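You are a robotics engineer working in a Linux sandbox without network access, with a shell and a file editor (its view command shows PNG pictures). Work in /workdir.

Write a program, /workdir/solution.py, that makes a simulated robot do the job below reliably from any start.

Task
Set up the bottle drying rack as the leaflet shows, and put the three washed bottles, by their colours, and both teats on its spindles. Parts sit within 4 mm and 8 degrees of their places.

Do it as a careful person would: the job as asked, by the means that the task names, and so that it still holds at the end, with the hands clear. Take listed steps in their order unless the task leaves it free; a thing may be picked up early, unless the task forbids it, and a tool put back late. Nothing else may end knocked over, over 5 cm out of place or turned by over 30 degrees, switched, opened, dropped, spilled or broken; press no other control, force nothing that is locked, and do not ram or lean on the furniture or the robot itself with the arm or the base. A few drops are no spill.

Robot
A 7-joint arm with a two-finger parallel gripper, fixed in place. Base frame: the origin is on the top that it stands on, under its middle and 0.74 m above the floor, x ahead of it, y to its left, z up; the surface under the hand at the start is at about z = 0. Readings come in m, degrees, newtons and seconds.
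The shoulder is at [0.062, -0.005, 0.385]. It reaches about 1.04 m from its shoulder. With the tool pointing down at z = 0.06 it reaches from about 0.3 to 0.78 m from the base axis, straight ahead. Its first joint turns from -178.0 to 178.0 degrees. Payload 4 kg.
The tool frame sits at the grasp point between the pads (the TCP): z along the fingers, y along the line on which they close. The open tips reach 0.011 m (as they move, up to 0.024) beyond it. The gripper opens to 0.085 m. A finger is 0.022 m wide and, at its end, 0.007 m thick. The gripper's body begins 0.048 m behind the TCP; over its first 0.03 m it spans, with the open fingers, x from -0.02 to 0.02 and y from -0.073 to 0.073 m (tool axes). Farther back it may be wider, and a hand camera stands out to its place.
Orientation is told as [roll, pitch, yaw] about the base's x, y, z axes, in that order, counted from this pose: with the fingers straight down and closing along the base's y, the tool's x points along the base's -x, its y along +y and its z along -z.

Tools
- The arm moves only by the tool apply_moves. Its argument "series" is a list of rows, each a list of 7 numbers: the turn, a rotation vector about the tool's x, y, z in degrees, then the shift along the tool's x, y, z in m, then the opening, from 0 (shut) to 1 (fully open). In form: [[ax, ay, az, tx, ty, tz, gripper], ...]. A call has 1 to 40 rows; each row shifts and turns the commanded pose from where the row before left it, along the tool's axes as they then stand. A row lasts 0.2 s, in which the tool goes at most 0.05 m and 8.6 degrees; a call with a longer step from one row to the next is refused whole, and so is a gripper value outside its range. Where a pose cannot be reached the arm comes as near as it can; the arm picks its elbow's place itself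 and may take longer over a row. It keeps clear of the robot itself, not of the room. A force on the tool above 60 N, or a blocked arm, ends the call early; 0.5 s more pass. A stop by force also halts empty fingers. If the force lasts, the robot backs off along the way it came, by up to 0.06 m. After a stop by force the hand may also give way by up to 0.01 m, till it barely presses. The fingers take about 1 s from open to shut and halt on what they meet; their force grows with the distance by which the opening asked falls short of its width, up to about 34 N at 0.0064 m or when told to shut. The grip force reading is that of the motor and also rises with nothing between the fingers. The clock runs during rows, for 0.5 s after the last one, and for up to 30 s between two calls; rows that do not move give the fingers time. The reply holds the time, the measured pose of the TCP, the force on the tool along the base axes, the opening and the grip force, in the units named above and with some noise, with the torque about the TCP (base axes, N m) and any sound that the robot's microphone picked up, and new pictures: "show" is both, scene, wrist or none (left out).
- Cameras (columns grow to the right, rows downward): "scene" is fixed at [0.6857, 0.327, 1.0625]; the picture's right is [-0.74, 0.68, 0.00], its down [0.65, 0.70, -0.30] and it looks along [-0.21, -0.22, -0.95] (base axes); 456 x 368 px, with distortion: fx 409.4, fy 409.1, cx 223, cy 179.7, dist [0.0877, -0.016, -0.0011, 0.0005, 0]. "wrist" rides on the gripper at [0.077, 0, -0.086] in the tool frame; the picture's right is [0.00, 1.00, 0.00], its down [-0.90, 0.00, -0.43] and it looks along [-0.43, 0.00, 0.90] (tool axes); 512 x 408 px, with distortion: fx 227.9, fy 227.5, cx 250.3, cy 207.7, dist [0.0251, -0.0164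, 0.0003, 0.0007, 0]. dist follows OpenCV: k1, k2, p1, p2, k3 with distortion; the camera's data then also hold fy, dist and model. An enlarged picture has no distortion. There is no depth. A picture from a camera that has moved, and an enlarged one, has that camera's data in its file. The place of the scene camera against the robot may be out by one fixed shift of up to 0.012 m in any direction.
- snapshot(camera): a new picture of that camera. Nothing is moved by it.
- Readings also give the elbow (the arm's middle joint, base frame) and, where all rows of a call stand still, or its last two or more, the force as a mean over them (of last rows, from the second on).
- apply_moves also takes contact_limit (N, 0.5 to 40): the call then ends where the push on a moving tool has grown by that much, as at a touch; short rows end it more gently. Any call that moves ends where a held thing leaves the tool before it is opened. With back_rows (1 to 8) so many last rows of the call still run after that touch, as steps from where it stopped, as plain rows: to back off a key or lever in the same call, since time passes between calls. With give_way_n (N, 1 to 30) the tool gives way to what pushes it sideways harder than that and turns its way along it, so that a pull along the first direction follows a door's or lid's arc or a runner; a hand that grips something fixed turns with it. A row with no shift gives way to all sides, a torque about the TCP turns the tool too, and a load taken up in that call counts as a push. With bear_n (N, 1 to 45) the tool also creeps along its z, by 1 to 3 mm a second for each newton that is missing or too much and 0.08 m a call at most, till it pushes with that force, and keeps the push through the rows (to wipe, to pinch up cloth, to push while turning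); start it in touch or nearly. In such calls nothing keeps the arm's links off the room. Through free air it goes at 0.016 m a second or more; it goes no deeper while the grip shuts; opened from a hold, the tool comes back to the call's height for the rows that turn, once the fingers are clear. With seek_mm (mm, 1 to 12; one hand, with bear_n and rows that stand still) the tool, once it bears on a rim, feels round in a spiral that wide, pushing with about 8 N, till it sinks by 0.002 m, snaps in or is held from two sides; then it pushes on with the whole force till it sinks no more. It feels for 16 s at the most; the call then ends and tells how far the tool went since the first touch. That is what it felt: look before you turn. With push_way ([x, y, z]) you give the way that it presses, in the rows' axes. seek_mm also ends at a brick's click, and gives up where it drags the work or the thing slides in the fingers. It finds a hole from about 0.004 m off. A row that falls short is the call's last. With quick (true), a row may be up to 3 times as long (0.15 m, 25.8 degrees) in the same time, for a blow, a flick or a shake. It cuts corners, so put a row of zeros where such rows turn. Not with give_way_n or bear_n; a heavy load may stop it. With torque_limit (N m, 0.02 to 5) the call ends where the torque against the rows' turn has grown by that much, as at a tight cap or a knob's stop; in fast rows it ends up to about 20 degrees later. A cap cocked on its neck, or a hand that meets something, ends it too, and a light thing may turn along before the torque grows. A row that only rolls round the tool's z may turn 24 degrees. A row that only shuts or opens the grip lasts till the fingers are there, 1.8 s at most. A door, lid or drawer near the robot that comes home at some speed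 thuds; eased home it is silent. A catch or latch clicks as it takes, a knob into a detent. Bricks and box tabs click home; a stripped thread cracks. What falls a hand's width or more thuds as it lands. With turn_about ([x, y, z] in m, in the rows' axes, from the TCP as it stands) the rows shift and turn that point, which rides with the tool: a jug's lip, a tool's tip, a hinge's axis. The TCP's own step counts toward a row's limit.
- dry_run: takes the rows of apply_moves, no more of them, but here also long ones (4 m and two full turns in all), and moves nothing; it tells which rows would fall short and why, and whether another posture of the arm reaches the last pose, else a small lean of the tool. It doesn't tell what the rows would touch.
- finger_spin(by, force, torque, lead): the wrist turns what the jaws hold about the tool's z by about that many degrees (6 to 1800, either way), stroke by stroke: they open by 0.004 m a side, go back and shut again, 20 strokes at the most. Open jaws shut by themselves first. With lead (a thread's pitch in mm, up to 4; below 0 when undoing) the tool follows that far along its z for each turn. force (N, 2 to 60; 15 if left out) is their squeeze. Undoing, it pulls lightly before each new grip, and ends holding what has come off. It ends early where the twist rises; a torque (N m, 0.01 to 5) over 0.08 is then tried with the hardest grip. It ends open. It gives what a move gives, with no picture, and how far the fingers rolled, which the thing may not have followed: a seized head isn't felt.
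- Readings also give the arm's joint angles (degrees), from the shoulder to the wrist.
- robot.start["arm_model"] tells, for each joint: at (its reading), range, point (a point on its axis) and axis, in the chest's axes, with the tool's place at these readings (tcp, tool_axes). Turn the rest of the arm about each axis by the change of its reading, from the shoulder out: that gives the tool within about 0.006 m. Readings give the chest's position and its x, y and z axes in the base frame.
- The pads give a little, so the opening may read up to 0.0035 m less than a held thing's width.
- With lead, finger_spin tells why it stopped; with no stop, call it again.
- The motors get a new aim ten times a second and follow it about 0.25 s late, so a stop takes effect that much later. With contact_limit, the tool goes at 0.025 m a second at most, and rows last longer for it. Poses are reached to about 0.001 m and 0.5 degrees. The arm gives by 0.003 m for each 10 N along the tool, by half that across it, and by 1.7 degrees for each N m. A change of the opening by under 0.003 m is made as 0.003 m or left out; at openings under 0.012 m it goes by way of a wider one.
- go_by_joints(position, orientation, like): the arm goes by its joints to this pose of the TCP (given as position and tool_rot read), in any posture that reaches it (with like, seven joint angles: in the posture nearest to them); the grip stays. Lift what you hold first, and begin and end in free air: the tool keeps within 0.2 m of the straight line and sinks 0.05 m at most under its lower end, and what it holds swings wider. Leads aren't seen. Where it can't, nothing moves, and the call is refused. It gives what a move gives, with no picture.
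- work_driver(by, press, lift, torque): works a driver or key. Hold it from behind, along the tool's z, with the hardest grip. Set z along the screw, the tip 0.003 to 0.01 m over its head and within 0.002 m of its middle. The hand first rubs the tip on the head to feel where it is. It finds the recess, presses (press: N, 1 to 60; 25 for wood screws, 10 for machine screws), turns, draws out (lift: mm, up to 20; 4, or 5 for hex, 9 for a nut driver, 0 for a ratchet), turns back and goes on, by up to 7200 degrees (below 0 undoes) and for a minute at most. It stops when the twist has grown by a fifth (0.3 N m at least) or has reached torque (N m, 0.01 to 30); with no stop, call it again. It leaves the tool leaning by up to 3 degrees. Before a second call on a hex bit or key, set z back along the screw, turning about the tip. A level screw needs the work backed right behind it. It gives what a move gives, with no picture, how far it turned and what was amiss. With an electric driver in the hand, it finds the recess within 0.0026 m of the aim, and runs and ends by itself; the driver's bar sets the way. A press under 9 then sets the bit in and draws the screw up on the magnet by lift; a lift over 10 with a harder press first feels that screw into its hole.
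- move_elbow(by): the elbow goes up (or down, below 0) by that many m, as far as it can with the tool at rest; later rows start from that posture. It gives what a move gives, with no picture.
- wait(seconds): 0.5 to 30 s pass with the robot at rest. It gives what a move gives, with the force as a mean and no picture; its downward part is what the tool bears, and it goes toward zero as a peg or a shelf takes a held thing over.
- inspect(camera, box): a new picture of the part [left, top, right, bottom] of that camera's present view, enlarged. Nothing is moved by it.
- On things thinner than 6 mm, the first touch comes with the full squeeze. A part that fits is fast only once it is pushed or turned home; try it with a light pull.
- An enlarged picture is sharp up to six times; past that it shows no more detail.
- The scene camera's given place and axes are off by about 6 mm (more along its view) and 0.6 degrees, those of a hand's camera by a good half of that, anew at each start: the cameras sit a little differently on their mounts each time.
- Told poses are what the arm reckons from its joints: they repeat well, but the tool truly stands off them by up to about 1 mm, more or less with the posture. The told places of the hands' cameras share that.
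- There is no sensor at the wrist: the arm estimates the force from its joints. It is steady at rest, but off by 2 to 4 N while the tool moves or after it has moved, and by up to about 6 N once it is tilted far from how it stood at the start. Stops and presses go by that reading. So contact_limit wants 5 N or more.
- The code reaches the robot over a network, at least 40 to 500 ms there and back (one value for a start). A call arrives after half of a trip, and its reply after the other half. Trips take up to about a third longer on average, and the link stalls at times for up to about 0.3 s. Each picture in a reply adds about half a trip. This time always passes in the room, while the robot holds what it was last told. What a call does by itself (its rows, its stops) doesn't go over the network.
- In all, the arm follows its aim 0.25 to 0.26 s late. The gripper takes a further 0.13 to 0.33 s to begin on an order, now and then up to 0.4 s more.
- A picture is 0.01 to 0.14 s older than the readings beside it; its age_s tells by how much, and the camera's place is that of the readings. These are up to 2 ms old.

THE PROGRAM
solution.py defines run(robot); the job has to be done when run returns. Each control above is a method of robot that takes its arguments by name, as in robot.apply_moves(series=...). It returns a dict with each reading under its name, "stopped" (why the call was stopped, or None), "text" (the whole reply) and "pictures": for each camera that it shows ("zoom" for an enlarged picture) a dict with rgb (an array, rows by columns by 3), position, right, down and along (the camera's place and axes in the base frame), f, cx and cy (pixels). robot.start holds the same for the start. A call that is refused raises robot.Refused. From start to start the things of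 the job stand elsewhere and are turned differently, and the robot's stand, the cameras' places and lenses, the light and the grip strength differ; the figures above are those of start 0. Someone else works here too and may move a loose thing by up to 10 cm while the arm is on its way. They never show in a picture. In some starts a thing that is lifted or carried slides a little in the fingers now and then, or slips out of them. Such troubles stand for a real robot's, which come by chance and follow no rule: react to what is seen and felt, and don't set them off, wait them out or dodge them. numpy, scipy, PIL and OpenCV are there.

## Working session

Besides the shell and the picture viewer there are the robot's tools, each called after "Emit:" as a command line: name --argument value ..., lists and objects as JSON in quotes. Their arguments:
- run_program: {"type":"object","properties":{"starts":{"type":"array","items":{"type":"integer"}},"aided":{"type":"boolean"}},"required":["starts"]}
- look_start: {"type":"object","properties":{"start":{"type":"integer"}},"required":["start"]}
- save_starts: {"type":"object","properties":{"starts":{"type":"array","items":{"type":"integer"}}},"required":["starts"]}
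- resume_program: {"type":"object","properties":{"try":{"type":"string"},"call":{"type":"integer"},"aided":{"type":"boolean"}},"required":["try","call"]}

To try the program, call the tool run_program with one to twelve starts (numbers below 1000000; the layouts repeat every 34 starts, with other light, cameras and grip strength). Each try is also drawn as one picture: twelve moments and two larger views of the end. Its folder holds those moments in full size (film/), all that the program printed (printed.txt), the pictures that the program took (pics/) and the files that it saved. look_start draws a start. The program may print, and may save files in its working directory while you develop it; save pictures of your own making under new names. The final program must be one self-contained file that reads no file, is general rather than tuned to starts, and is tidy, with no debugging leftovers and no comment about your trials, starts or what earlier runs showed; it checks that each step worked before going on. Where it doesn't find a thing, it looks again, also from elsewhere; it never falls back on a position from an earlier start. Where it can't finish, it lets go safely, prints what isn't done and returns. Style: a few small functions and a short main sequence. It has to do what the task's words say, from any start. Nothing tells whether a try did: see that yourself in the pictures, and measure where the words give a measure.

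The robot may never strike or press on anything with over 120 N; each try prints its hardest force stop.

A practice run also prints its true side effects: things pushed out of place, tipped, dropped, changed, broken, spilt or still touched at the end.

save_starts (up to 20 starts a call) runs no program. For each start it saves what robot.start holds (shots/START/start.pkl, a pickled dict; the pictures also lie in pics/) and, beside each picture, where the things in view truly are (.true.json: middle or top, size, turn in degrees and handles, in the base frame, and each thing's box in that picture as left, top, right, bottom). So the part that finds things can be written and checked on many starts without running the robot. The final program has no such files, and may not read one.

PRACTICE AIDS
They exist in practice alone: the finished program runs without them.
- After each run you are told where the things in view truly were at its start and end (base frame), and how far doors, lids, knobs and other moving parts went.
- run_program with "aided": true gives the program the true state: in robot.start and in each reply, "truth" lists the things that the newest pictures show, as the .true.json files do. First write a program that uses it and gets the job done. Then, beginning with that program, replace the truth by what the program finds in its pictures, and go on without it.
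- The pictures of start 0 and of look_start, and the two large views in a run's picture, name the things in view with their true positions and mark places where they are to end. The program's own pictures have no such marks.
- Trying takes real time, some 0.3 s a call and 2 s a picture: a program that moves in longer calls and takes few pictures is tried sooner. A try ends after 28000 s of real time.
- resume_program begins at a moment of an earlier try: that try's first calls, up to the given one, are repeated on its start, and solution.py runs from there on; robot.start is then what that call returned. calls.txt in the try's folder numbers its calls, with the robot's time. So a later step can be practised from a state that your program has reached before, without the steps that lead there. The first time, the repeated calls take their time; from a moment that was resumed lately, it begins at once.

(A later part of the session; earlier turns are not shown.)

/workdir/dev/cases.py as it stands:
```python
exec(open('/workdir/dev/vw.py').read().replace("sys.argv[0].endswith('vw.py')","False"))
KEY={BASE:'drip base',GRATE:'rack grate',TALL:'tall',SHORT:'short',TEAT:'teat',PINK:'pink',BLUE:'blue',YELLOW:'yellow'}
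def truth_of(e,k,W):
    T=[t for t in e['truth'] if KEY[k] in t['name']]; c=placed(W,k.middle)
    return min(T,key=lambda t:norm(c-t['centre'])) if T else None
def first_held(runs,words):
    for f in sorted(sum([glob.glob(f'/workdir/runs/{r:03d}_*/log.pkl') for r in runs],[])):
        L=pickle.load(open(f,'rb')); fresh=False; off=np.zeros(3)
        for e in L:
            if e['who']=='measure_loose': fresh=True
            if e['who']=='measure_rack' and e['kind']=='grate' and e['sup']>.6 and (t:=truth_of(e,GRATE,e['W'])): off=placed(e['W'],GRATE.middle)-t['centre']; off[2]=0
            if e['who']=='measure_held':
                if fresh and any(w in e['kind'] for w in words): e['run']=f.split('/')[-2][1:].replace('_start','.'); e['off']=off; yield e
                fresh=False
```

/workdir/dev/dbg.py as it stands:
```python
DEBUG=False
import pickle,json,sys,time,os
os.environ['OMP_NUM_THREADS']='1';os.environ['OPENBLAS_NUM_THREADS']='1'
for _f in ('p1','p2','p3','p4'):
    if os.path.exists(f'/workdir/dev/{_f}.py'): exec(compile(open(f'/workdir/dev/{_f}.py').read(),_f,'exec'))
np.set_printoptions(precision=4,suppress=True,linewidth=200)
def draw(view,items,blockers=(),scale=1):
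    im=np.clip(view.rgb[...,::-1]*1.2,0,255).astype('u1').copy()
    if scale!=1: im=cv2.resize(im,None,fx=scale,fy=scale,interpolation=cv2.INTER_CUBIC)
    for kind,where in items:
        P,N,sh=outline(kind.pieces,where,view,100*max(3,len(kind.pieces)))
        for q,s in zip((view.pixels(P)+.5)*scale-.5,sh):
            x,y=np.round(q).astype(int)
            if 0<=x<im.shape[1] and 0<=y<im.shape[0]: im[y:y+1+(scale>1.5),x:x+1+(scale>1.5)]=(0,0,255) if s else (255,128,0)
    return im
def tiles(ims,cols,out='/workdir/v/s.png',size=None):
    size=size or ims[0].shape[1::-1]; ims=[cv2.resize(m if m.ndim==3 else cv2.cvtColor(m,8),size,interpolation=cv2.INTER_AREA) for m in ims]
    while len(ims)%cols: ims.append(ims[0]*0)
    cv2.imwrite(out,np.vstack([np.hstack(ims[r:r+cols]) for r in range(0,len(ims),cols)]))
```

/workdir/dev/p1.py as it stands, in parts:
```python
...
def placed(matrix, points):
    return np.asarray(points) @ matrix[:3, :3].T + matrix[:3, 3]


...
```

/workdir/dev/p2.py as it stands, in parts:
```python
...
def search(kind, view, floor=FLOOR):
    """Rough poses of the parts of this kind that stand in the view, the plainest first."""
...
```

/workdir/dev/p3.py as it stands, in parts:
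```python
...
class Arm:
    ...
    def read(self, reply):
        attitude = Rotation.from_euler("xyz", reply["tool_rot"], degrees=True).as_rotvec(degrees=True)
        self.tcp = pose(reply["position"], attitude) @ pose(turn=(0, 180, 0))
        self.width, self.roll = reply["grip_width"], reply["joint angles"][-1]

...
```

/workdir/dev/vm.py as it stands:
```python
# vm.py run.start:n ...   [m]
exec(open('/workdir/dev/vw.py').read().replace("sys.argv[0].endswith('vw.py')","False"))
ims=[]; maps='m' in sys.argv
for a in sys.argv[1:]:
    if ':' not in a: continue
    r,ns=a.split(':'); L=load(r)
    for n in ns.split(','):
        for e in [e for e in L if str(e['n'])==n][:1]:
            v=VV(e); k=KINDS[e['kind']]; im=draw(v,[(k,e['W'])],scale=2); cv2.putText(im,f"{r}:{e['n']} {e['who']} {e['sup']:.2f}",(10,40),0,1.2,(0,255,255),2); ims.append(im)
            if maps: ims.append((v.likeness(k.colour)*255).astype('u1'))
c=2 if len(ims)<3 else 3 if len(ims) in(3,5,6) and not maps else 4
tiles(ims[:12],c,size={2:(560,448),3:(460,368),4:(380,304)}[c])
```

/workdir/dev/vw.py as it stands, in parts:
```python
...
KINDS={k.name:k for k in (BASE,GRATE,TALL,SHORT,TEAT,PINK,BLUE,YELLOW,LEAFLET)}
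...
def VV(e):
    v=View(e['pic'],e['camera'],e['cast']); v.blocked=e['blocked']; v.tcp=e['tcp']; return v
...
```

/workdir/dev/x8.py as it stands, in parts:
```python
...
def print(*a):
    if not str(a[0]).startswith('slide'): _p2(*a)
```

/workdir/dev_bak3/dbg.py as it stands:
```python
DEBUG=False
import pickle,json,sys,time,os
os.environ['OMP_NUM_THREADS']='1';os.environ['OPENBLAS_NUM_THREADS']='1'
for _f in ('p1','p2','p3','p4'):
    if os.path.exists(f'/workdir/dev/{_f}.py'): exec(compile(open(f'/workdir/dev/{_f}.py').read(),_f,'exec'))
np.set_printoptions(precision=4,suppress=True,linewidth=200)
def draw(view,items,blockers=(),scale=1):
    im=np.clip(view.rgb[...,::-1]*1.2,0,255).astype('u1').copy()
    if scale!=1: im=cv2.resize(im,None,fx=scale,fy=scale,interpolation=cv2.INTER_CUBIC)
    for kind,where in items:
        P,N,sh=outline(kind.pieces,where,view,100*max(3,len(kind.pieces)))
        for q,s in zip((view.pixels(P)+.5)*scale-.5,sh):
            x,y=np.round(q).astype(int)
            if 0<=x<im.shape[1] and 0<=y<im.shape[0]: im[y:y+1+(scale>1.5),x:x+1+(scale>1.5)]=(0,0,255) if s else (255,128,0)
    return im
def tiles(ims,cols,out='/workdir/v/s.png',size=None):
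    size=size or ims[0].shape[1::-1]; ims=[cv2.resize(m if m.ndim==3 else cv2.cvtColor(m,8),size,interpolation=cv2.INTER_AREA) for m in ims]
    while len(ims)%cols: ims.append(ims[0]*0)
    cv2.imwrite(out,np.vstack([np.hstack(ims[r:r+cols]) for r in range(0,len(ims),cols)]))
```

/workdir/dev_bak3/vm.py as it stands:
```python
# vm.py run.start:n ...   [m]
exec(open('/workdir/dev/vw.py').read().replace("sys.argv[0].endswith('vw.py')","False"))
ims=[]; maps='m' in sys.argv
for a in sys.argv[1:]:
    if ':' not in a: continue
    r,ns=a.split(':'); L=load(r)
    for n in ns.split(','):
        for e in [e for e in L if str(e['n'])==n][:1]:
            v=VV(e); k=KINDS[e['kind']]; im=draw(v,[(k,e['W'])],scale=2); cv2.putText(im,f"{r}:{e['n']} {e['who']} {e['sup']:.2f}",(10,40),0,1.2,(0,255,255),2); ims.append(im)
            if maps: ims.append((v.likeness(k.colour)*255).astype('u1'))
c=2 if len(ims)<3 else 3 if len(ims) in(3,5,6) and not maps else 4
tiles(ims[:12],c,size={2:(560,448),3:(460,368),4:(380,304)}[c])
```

View /workdir/start0/pics/000_scene.png

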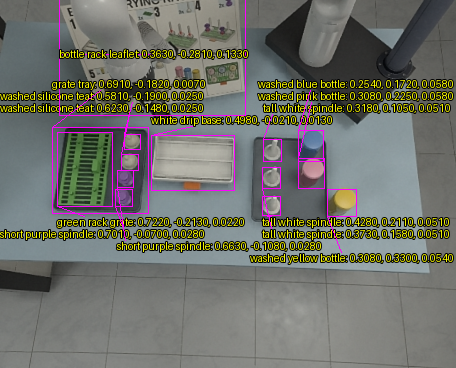

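```bash
cd /workdir; for s in 10 17; do echo "#$s"; awk '/== teat/{f=1} f' runs/025_start$s/dev.txt | cut -c1-150 | grep -v "measure_rack\|settle" | head -48; done; cat dev/vw.py
```

```text
#10
== teat t=410.4 call 243
  [246] measure_loose teat          sup 1.00 moved [0.8 0.4 2.7] err [ 1.1 -0.   0.2] lean 0.0/0
  [247] grip 26.4 0.1
  [249] measure_loose teat          sup 1.00 moved [-0.   0.4  0.2] err [1.1 0.3 0.4] lean 0.1/0
  [251] lower left -0.4 F [-2.2, -2.6, 0.5] stop False stance [ 42.2 307.   57.5   0.2   0.2  -0.1] j7 -6.5
  [252] grip 9.2 11.7
  [257] measure_held  teat          sup 0.89 moved [-1.5 -1.  -1.7] err [ 1.3  0.1 -1.1] lean 0.5/0
  [259] lower left 2.3 F [-2.1, -1.4, 3.1] stop False stance [ 52.1 434.4 114.  -19.4   0.2  -0.6] j7 -22.9
  [260] grip 26.0 0.0
  [263] sits          teat          sup 1.00 moved [1.2 1.2 1.1] err [ 0.8 -0.2  1. ] lean 1.6/0
== teat t=443.7 call 263
  [266] measure_loose teat          sup 1.00 moved [ 0.1 -1.5  2.5] err [ 1.1 -0.2  0. ] lean 0.0/0
  [267] grip 26.0 0.1
  [269] measure_loose teat          sup 0.98 moved [0.2 0.2 0.7] err [ 1.3 -0.   0.7] lean 0.1/0
  [271] lower left 1.6 F [-1.2, -0.5, 1.3] stop False stance [ 50.8 264.9  59.8 -41.9  -0.    0.1] j7 -38.2
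  [272] grip 8.3 34.2
  [277] measure_held  teat          sup 0.90 moved [-2.8  0.  -3.5] err [ 0.3 -0.3 -2.4] lean 1.5/0
  [280] lower left 9.3 F [-1.6, -1.9, 2.8] stop True stance [ 61.2 528.4 125.1 -62.8  -0.   -1.6] j7 -59.9
  [283] measure_held  teat          sup 0.95 moved [-0.  -0.   0.1] err [ 0.8  0.5 -2. ] lean 0.3/2
  [285] lower left 9.6 F [-0.5, -1.4, 0.5] stop True stance [ 61.3 529.4 125.3 -62.9  -0.6  -2. ] j7 -60.5
  [288] measure_held  teat          sup 0.92 moved [-0.2  0.  -0.1] err [ 0.7 -0.  -2.6] lean 0.5/1
  [290] lower left 9.6 F [-0.5, -1.5, 0.0] stop True stance [ 61.3 528.5 125.3 -62.4  -0.1  -2.1] j7 -60.0
  [293] measure_held  teat          sup 0.91 moved [-0.1 -0.  -0.2] err [ 0.7  0.2 -3. ] lean 0.9/2
  [295] lower left 9.0 F [-0.8, -1.8, 0.5] stop True stance [ 61.1 529.8 124.9 -62.7   0.1  -1.7] j7 -59.7
  [298] measure_held  teat          sup 0.90 moved [-0.7 -0.1  0.3] err [ 0.7  0.2 -2.2] lean 2.3/1
  [301] lower left 9.3 F [-1.0, -2.2, 0.0] stop True stance [ 61.5 528.1 125.  -62.6  -0.1  -3.6] j7 -61.5
  [304] measure_held  teat          sup 0.87 moved [ 0.1  0.6 -1.5] err [-0.7  0.2 -3.5] lean 5.6/2
  [308] lower left 7.8 F [-2.6, -2.3, 1.0] stop True stance [ 60.8 530.9 124.7 -62.3  -0.1   1.3] j7 -57.0
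  [311] measure_held  teat          sup 0.94 moved [ 0.2 -0.1 -0.5] err [-2.2  0.2 -3.7] lean 4.7/3
slide teat [ 0.7  0.2 -3.2] tilt 3 fit err [-2.2  0.2 -3.7] lean 4.7/3 0.94
  [316] lower left 7.3 F [-1.6, -1.9, 1.6] stop True stance [ 60.4 532.6 124.1 -61.9  -0.    5.9] j7 -53.2
  [317] grip 26.0 0.0
  [320] sits          teat          sup 0.81 moved [ 5.6 -0.4  4.8] err [-5.2 -0.   1.9] lean 1.7/20
Setback: the teat may not sit right
  [321] grip 39.9 0.0
  [326] sits          grate         sup 0.86 moved [ 1.3  1.1 -0.3] err [ 1.   1.  -0.3] lean 0.6/0 yaw 0.4
  [328] sits          pink bottle   sup 0.91 moved [ 0.9  1.1 -0.6] err [ 1.1 -0.5 -0.7] lean 0.4/0
  [330] sits          blue bottle   sup 0.80 moved [ 1.7  0.9 -1.3] err [ 1.5  0.1 -1.3] lean 0.6/0
  [332] sits          yellow bottle sup 0.91 moved [ 0.8  1.4 -0.9] err [ 1.   0.5 -0.9] lean 0.2/0
  [334] sits          teat          sup 0.99 moved [0.3 1.7 2.1] err [1.2 0.5 2.1] lean 1.4/0
  [336] sits          teat          sup 0.99 moved [ 5.  -0.4  1.9] err [-5.9  0.2 -1. ] lean 0.5/20
  [340] sits          teat          sup 0.61 moved [8.3 1.3 1.1] err [-2.7  1.9 -1.8] lean 0.4/20
  [344] sits          teat          sup 0.69 moved [4.4 1.6 2. ] err [-6.2  1.  -0.8] lean 2.9/20
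  [348] sits          teat          sup 0.55 moved [7.9 2.1 1.5] err [-3.   2.3 -1.4] lean 0.9/20
Setback: the teat is not on its seat
  [349] grip 54.1 0.0
  [353] sits          grate         sup 0.86 moved [ 1.4  1.2 -0.3] err [ 0.9  0.9 -0.3] lean 0.6/0 yaw 0.4
  [355] sits          short spindle sup 0.19 moved [-0.9 -0.7 -0.1] err [ 1.5 -0.   0. ] lean 0.6/0
#17
== teat t=461.0 call 264
  [267] measure_loose teat          sup 0.00 moved [-12. -12.   0.] err [477.7 341.7  -2.5] lean 0.0/0
  [270] measure_loose teat          sup 1.00 moved [-0.6  0.   2.3] err [-0.3  0.8 -0.2] lean 0.0/0
  [271] grip 26.0 0.0
  [273] measure_loose teat          sup 0.97 moved [ 1.2 -0.   0.6] err [0.9 0.8 0.4] lean 0.0/0
  [275] lower left -0.7 F [0.5, -0.1, 1.3] stop False stance [ -3.2 249.4  58.8  17.4   0.1  10.1] j7 2.2
  [276] grip 10.0 9.6
  [281] measure_held  teat          sup 0.91 moved [-1.4  1.   1.2] err [-0.9 -0.4  1.4] lean 2.4/0
  [286] lower left 10.5 F [-0.7, -0.4, 0.2] stop True stance [  19.5  322.   121.1 -126.1    0.2    7.8] j7 -81.2
  [289] measure_held  teat          sup 0.97 moved [-0.2  3.2 -6.3] err [-0.5  2.7 -5.2] lean 0.7/5
slide teat [-0.1 -0.1  1.2] tilt 5 fit err [-0.5  2.7 -5.2] lean 0.7/5 0.97
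  [292] lower left 5.3 F [0.1, -0.3, 3.2] stop True stance [  18.9  321.9  122.2 -125.4    0.4    7.4] j7 -81.1
  [293] grip 26.0 0.1
  [296] sits          teat          sup 0.72 moved [ 1.3 -0.2  2.8] err [-2.8  3.  -0.2] lean 2.9/12
== teat t=513.5 call 296
  [299] measure_loose teat          sup 1.00 moved [ 0.  -0.5  2.6] err [0.9 0.3 0.1] lean 0.0/0
  [300] grip 26.0 0.0
  [302] measure_loose teat          sup 0.99 moved [ 0. -0.  1.] err [0.9 0.2 1.1] lean 0.0/0
  [304] lower left 0.4 F [-0.9, 1.1, 1.4] stop False stance [-11.2 294.1  59.   -1.8   0.1  -0.2] j7 -3.4
  [305] grip 10.0 10.5
  [310] measure_held  teat          sup 0.98 moved [ 0.1  1.6 -2.6] err [ 0.5  1.1 -1.3] lean 2.5/0
  [312] lower left 2.1 F [0.3, 0.0, 2.8] stop False stance [   2.9  389.8  115.7 -136.7    0.2   -2.4] j7 -112.8
  [313] grip 26.0 0.1
  [316] sits          teat          sup 0.94 moved [-0.4 -0.6  1. ] err [0.  0.9 0.8] lean 0.1/0
  [320] sits          grate         sup 0.85 moved [ 0.1  1.7 -0.4] err [ 1.3  1.3 -0.4] lean 0.4/0 yaw 0.4
  [322] sits          pink bottle   sup 0.85 moved [0.  2.1 0.2] err [1.3 1.1 0.3] lean 0.4/0
  [324] sits          blue bottle   sup 0.92 moved [ 1.3  0.9 -0.6] err [ 1.2  0.9 -0.5] lean 0.3/0
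  [326] sits          yellow bottle sup 0.91 moved [ 0.9  1.4 -0.6] err [ 1.   0.8 -0.7] lean 0.3/0
  [328] sits          teat          sup 0.88 moved [ 1.7 -1.2  4.1] err [-1.4  3.2  1.1] lean 1.4/12
  [330] sits          teat          sup 0.99 moved [-0.  -0.3  1.8] err [1.  1.2 1.5] lean 1.1/0
  [334] sits          teat          sup 0.99 moved [ 0.9 -1.1  3.1] err [-2.1  3.9  0.1] lean 2.2/12
The rack is set up, with the bottles and teats on it.
end t 564.6 done 11 jams blue10@179 yellow10@202 yellow72@222 yellow16@226 teat8@286
exec(open('/workdir/dev/dbg.py').read())
import glob
KINDS={k.name:k for k in (BASE,GRATE,TALL,SHORT,TEAT,PINK,BLUE,YELLOW,LEAFLET)}
def folder(run):
    a,_,b=str(run).partition('.'); return glob.glob(f'/workdir/runs/{int(a):03d}_'+(f'start{b}' if b else '*'))[0]
def load(run): return pickle.load(open(folder(run)+'/log.pkl','rb'))
def VV(e):
    v=View(e['pic'],e['camera'],e['cast']); v.blocked=e['blocked']; v.tcp=e['tcp']; return v
if __name__=='__main__' and len(sys.argv)>2 and sys.argv[0].endswith('vw.py'):
    L=load(sys.argv[1]); sel=sys.argv[2:]; ims=[]; maps='m' in sel
    for e in L:
        if str(e['n']) in sel or e['who'] in sel:
            v=VV(e); k=KINDS[e['kind']]; im=draw(v,[(k,e['W'])],scale=2); cv2.putText(im,f"{e['n']} {e['who']} {e['sup']:.2f}",(10,40),0,1.2,(0,255,255),2); ims.append(im)
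            if maps: ims.append((v.likeness(k.colour)*255).astype('u1'))
    c=2 if len(ims)<3 else 3 if len(ims)<7 else 4
    tiles(ims[:12],c,size={2:(640,512),3:(512,410),4:(420,336)}[c])
def pic_of(run,name):
    f=glob.glob(folder(run)+f'/pics/{name}*.png')[0]; d=json.load(open(f[:-4]+'.json')); d['rgb']=cv2.imread(f)[...,::-1]; return d
```

```bash
cd /workdir; cat > dev/t16.py <<'E'
import glob,re
for f in sorted(glob.glob('/workdir/runs/0[12]*/dev.txt')):
    s=open(f).read()
    for part in s.split('== ')[1:]:
        if not part.startswith('teat'): continue
        L=part.split('\n'); o=''; held=False
        for l in L:
            m=re.search(r'grip ([\d.]+) ([\d.]+)',l)
            if m and float(m[1])<15: o+=f' G{m[1]}/{m[2]}'; held=True
            elif m: held=False
            m=re.search(r'lower left ([-\d.]+)',l)
            if m and held: o+=' '+m[1]
            m=re.search(r'measure_held.*err \[(.*)\]',l)
            if m: o+=' z'+m[1].split()[2]
        if o: print(f.split('/')[-2][1:].replace('_start','.'),o)
E
python3 dev/t16.py | tail -50; python3 dev/vm.py 25.10:257,277,320,336 25.17:281,289,296,328
```

```text
13.10  z-0.4
13.10  z27.8 z27.2 z28.2
13.13  z-1.8
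18.13  G8.3/30.1 z1.6 z1.8 z1.1
18.17  G8.4/31.6 z2. z0.9 z-0.4
18.3  G8.0/39.1 z-1.3 z-2.6 z-0.5
18.31  G8.0/43.7 z0.6 z2.1 z2.4
22.7  G11.2/5.8 z-0.6 1.5
22.7  G11.2/4.7 z-2.8 -0.3
23.11  G11.1/4.3 z2. 2.4
23.11  G10.8/5.0 z-0.4 2.6
23.2  G10.0/11.4
23.2  G10.4/3.9 z-0.1 3.0
23.2  G10.4/6.3 z-4.4 0.6
23.24  G10.8/6.1 z-0.8 1.0
23.24  G10.8/5.4 z3.5 5.5
23.5  G10.8/5.8 z-3.7 3.9
23.5  G9.6/1.8
23.5  G10.0/8.1
23.5  G10.0/8.2
23.5  G10.0/7.9
23.5  G10.0/7.6
23.9  G10.8/9.0 z-2.7 0.8
23.9  G10.3/10.2
23.9  G9.6/10.5
23.9  G9.6/15.0
24.6  G9.2/12.6 z-1.8 1.4
24.6  G9.2/12.7 z-0.6 2.1
24.8  G9.9/8.2 z0.5 8.4 z2.1 11.2 z0.9 3.1
24.8  G9.9/8.9 z0. 3.5
25.1  G9.2/11.4 z1.7 12.7 z0.4 3.3
25.1  G9.2/12.8 z-1.2 1.9
25.10  G9.2/11.7 z-1.1 2.3
25.10  G8.3/34.2 z-2.4 9.3 z-2. 9.6 z-2.6 9.6 z-3. 9.0 z-2.2 9.3 z-3.5 7.8 z-3.7 7.3
25.13  G9.6/10.9 z-4.9 -0.7
25.13  G9.6/11.5 z-5. 0.8
25.16  G9.6/11.6 z-2.3 9.2 z-2.7 7.9 z-3.7 7.5
25.16  G9.3/12.8 z6.5 17.4 z-0.9 8.9 z-1.7 9.1 z-0.5 9.8 z-5.4 5.4
25.17  G10.0/9.6 z1.4 10.5 z-5.2 5.3
25.17  G10.0/10.5 z-1.3 2.1
25.24  G10.1/9.2 z-2.3 7.4
25.24  G9.7/9.4 z1.6 4.2
25.26  G9.6/10.6 z2.7 6.1
25.26  G9.6/10.6 z-0. 7.3
25.5  G9.2/9.9 z3.1 14.7 z-1.9 8.3 z-2.8 7.8 z-2.7 8.5 z-2.5 6.5
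25.5  G9.2/8.7 z4.8 14.6 z4.6 14.3 z-1.7 8.2 z-1.9 9.2 z-1.2 8.3 z-0.9 8.0 z-1.8 8.8 z-1.9 7.4
25.9  G9.1/16.5 z-4.7 6.5
25.9  G8.9/12.6 z2.6 13.4 z3.1 13.0 z6.1 8.2 z5.8 8.0 z5.6 7.2
```

View /workdir/v/s.png

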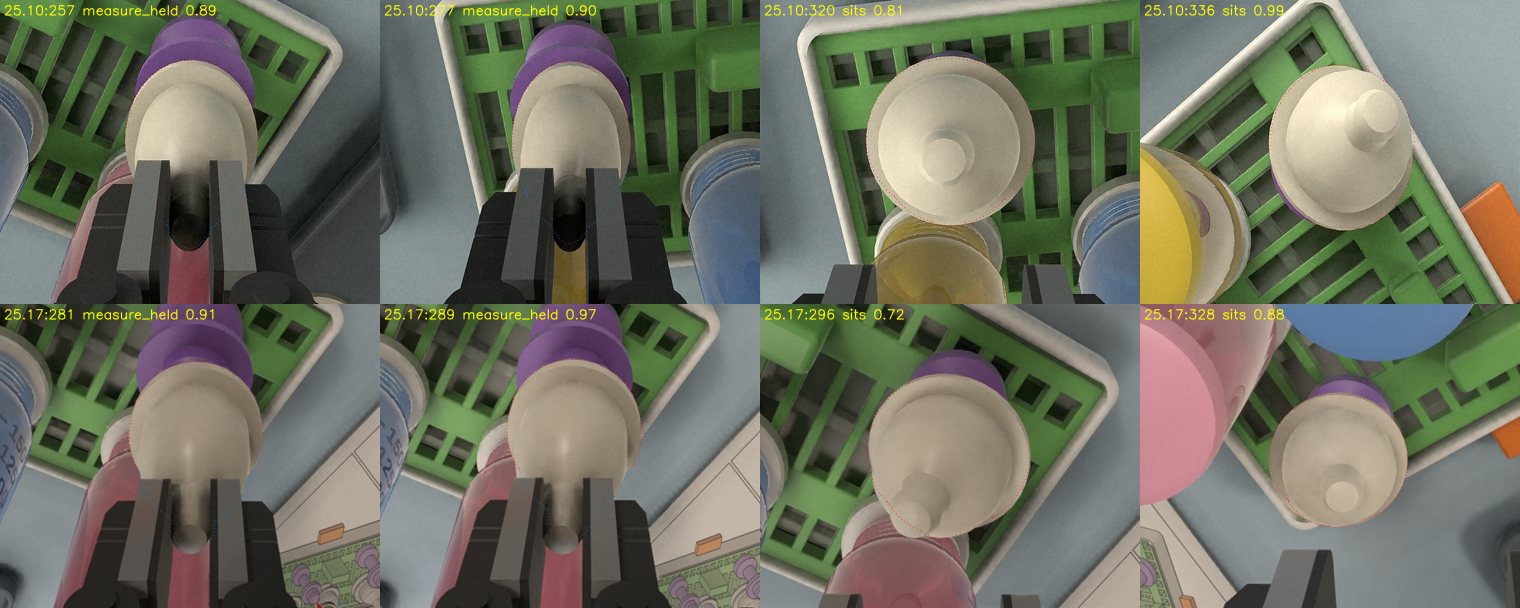

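```bash
cd /workdir; awk '/== teat/{f++} f>=2' runs/023_start5/dev.txt | cut -c1-170 | grep -v "measure_rack\|settle\|sits" | head -24; echo; awk '/== teat/{f++} f>=2' runs/023_start9/dev.txt | cut -c1-170 | grep -v "measure_rack\|settle\|sits" | head -20; grep -n "soft" dev_bak3/p4.py; grep -n "def holds" -A4 dev_bak3/p3.py
```

```text
== teat t=342.6 call 249
  [252] measure_loose teat          sup 1.00 moved [-0.2 -0.   2.1] err [ 0.6 -0.  -0.4] lean 0.0/0
  [253] grip 26.4 0.0
  [255] measure_loose teat          sup 0.99 moved [ 0.3 -1.3  1.5] err [ 0.9 -1.3  1.1] lean 0.0/0
  [257] lower left 0.5 F [-1.0, 0.2, 1.4] stop False stance [-42.1 264.9  59.1 -31.4   0.2  -0.4] j7 -72.1
  [258] grip 9.6 1.8
Setback: the fingers did not close on the teat
  [259] grip 23.6 0.1
== teat t=360.7 call 274
  [277] measure_loose teat          sup 1.00 moved [-1.1  0.4  2.1] err [ 0.  -0.6 -0.4] lean 0.0/0
  [278] grip 26.4 0.1
  [280] measure_loose teat          sup 0.99 moved [-0.5 -1.   1. ] err [-0.4 -1.6  0.7] lean 0.0/0
  [282] lower left 1.2 F [1.3, -0.2, 0.6] stop False stance [-42.1 264.7  59.4 -31.9  -0.1   0. ] j7 -72.3
  [283] grip 10.0 8.1
Setback: the fingers did not close on the teat
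  [284] grip 24.4 0.0
== teat t=382.2 call 299
  [302] measure_loose teat          sup 1.00 moved [-1.1 -0.3  2.3] err [ 0.  -0.7 -0.2] lean 0.0/0
  [305] measure_loose teat          sup 0.99 moved [ 0.5 -1.6  0.6] err [ 0.6 -2.3  0.3] lean 0.1/0
  [307] lower left 0.3 F [0.2, 1.1, 0.7] stop False stance [-42.1 266.3  58.1 -32.2  -0.1  -0.4] j7 -78.5
  [308] grip 10.0 8.2
Setback: the fingers did not close on the teat
  [309] grip 24.4 0.1
== teat t=402.8 call 324

== teat t=383.3 call 228
  [231] measure_loose teat          sup 1.00 moved [-0.3  0.5  2.7] err [-0.7 -0.7  0.2] lean 0.0/0
  [232] grip 25.7 0.1
  [234] measure_loose teat          sup 1.00 moved [-0.  -0.   0.4] err [-0.8 -0.7  0.6] lean 0.0/0
  [236] lower left -0.2 F [1.3, -1.4, -0.7] stop False stance [ -57.5  269.    57.9 -108.1   -0.1    0.1] j7 -87.7
  [237] grip 10.8 9.0
  [242] measure_held  teat          sup 0.93 moved [-0.7  1.4 -4.3] err [-0.7  0.1 -2.7] lean 1.1/0
  [244] lower left 0.8 F [1.4, -0.6, 2.3] stop False stance [-48.5 409.9 115.5  -6.8  -0.1  -0.9] j7 -17.5
  [245] grip 26.4 0.0
== teat t=423.9 call 248
  [251] measure_loose teat          sup 1.00 moved [-0.5 -0.4  2.6] err [-0.4 -1.5  0.1] lean 0.0/0
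  [252] grip 26.4 0.1
  [254] measure_loose teat          sup 1.00 moved [-0.3 -0.   0.5] err [-0.7 -1.5  0.7] lean 0.0/0
  [256] lower left -0.5 F [1.2, -0.6, 0.1] stop False stance [-63.3 322.   57.7 -11.7   0.2   0. ] j7 -17.5
Setback: the fingers did not close on the teat
  [258] grip 22.8 0.1
== teat t=444.9 call 273
  [276] measure_loose teat          sup 1.00 moved [-0.1 -0.5  2.3] err [-0.1 -0.6 -0.2] lean 0.0/0
  [277] grip 25.9 0.0
  [279] measure_loose teat          sup 1.00 moved [-0.2 -0.2  0.6] err [-0.2 -0.7  0.5] lean 0.0/0
157:        squash = np.diag([1, min(self.arm.width / kind.width, 1) if kind.soft else 1, 1, 1])
267:        self.arm.grip(kind.width - 3 * MM if kind.soft else 0)
140:    def holds(self, width):
141-        """Whether the fingers are kept apart by a thing of about this width."""
142-        return self.width - self.opening > 1.1 * MM and abs(self.width - width) < 5 * MM
143-
144-
```

```bash
cd /workdir; cat > dev/t17.py <<'E'
exec(open('/workdir/dev/cases.py').read())
from multiprocessing import Pool
C=list(first_held([22,23,24,25],['teat']))
def one(i):
    e=C[i]; k=KINDS[e['kind']]; v=VV(e); t=truth_of(e,k,e['guess']); f=lambda W:(placed(W,k.middle)-t['centre']-e['off'])@v.tcp[:3,:3]*1e3; d=-f(e['guess'])
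    sq=np.linalg.svd(e['guess'][:3,:3])[1].min(); g0=v.tcp@np.diag([1,1/sq,1,1])@inv(v.tcp)@e['guess']
    out=f"{e['run']:6s}{e['n']:4d} sq {sq:.2f} true {t['tilt']:2d} slid {d[0]:4.1f} {d[1]:4.1f} {d[2]:4.1f}"; S=(3e-3,1e-3,.3e-3,.2,1,.3); R=[]
    for q in (sq,.75,.8,.85,.9,.95):
        fr=v.tcp@np.diag([1,q,1,1]); g=fr@inv(v.tcp)@g0
        W,s=fit(k,g,v,S,fr); W,s=fit(k,W,v,S,fr,reach=.002); R.append((s,q,f(W)))
    b=max(R,key=lambda r:r[0]); a=R[0]
    return out+f" | {a[0]:.2f} {a[2][0]:4.1f} {a[2][1]:4.1f} | {b[1]:.2f} {b[0]:.2f} {b[2][0]:4.1f} {b[2][1]:4.1f}"
for o in Pool(4).map(one,range(len(C))): print(o)
E
python3 dev/t17.py
```

```text
22.7   218 sq 0.87 true  1 slid  0.3 -0.1  1.3 | 0.93  1.4  0.2 | 0.87 0.93  1.4  0.2
22.7   262 sq 0.91 true  0 slid  0.6 -0.3  1.5 | 0.80  0.6  0.3 | 0.85 0.95  0.9  0.3
23.11  225 sq 0.87 true  0 slid -1.4  0.9  3.3 | 0.93  0.9 -0.7 | 0.85 0.94  0.9 -0.7
23.11  248 sq 0.88 true  0 slid -2.1  0.8  0.7 | 1.00  0.2 -0.5 | 0.88 1.00  0.2 -0.5
23.2   249 sq 0.87 true  0 slid  1.4 -0.9  0.7 | 0.93 -0.6 -0.0 | 0.87 0.93 -0.6 -0.0
23.2   270 sq 0.87 true  0 slid  0.0 -0.7  0.5 | 0.83  0.1  0.1 | 0.85 0.93  0.2  0.0
23.24  262 sq 0.87 true  0 slid  0.6  1.5  2.0 | 0.93  0.9 -0.5 | 0.87 0.93  0.9 -0.5
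23.24  284 sq 0.87 true  0 slid  1.0  1.4  7.1 | 0.89  2.3 -0.5 | 0.85 0.94  2.0 -0.5
23.5   240 sq 0.87 true  0 slid -2.3 -0.9  1.2 | 0.92  1.0  0.6 | 0.85 0.93  1.0  0.6
23.9   242 sq 0.84 true  0 slid  0.1 -0.4  1.6 | 0.94  0.2  0.2 | 0.84 0.94  0.2  0.2
24.6   244 sq 0.77 true  0 slid  0.8 -0.5  1.2 | 0.84  0.4  0.6 | 0.75 0.93  0.2  0.7
24.6   264 sq 0.77 true  0 slid  1.2 -0.0  0.9 | 0.95 -0.2  0.3 | 0.77 0.95 -0.2  0.3
24.8   231 sq 0.80 true  1 slid  1.9  1.0  0.8 | 0.89  0.2 -0.4 | 0.80 0.89  0.2 -0.4
24.8   262 sq 0.80 true  1 slid  1.3  0.9  1.0 | 0.88  0.6 -0.2 | 0.80 0.88  0.6 -0.2
25.1   266 sq 0.77 true  0 slid -1.7 -0.9  0.5 | 0.96  0.6  0.6 | 0.77 0.96  0.6  0.6
25.1   291 sq 0.77 true  0 slid -1.6 -0.7  1.0 | 0.93  0.7  0.2 | 0.77 0.93  0.7  0.2
25.10  257 sq 0.77 true  0 slid -1.9 -0.7  0.6 | 0.91  0.8  0.7 | 0.77 0.91  0.8  0.7
25.10  277 sq 0.69 true  0 slid -2.0 -0.8  1.1 | 0.89  0.6  0.9 | 0.69 0.89  0.6  0.9
25.13  260 sq 0.80 true  0 slid  0.4 -0.6  0.4 | 0.81  0.5  0.2 | 0.75 0.89  0.9  0.4
25.13  281 sq 0.80 true  0 slid  0.4 -0.0  1.1 | 0.82  0.2 -0.2 | 0.80 0.82  0.2 -0.2
25.16  256 sq 0.78 true  0 slid -0.1  1.6  0.1 | 0.87  0.6 -1.0 | 0.78 0.87  0.6 -1.0
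25.16  294 sq 0.72 true  1 slid -0.1  1.3  0.5 | 0.63 -0.1 -1.3 | 0.75 0.94 -0.0 -0.7
25.17  281 sq 0.80 true  0 slid -1.5  0.5  0.6 | 0.98  0.9  1.0 | 0.80 0.98  0.9  1.0
25.17  310 sq 0.80 true  0 slid -0.6  0.6  1.3 | 0.97  0.6  0.4 | 0.80 0.97  0.6  0.4
25.24  248 sq 0.81 true  0 slid  0.2  0.9  2.5 | 0.94  1.2  0.1 | 0.80 0.95  1.2  0.0
25.24  269 sq 0.78 true  0 slid  0.4  0.7  1.0 | 0.95  0.3  0.2 | 0.78 0.95  0.3  0.2
25.26  349 sq 0.80 true  0 slid -0.6  0.4  1.0 | 0.91  0.6 -0.0 | 0.80 0.91  0.6 -0.0
25.26  369 sq 0.80 true  0 slid -0.0  0.6  0.3 | 0.92 -0.6 -0.3 | 0.80 0.92 -0.6 -0.3
25.5   366 sq 0.77 true  0 slid -2.0 -1.2  0.3 | 0.95  0.8  1.1 | 0.77 0.95  0.8  1.1
25.5   418 sq 0.77 true  0 slid -1.3 -0.7  1.6 | 0.94 -0.0  0.4 | 0.80 0.95  0.1  0.4
25.9   265 sq 0.76 true  0 slid -0.6 -1.2  0.8 | 0.89  0.8  0.8 | 0.75 0.95  0.9  0.8
25.9   285 sq 0.74 true  0 slid  0.4 -1.2  1.3 | 0.95 -0.2  0.8 | 0.74 0.95 -0.2  0.8
```

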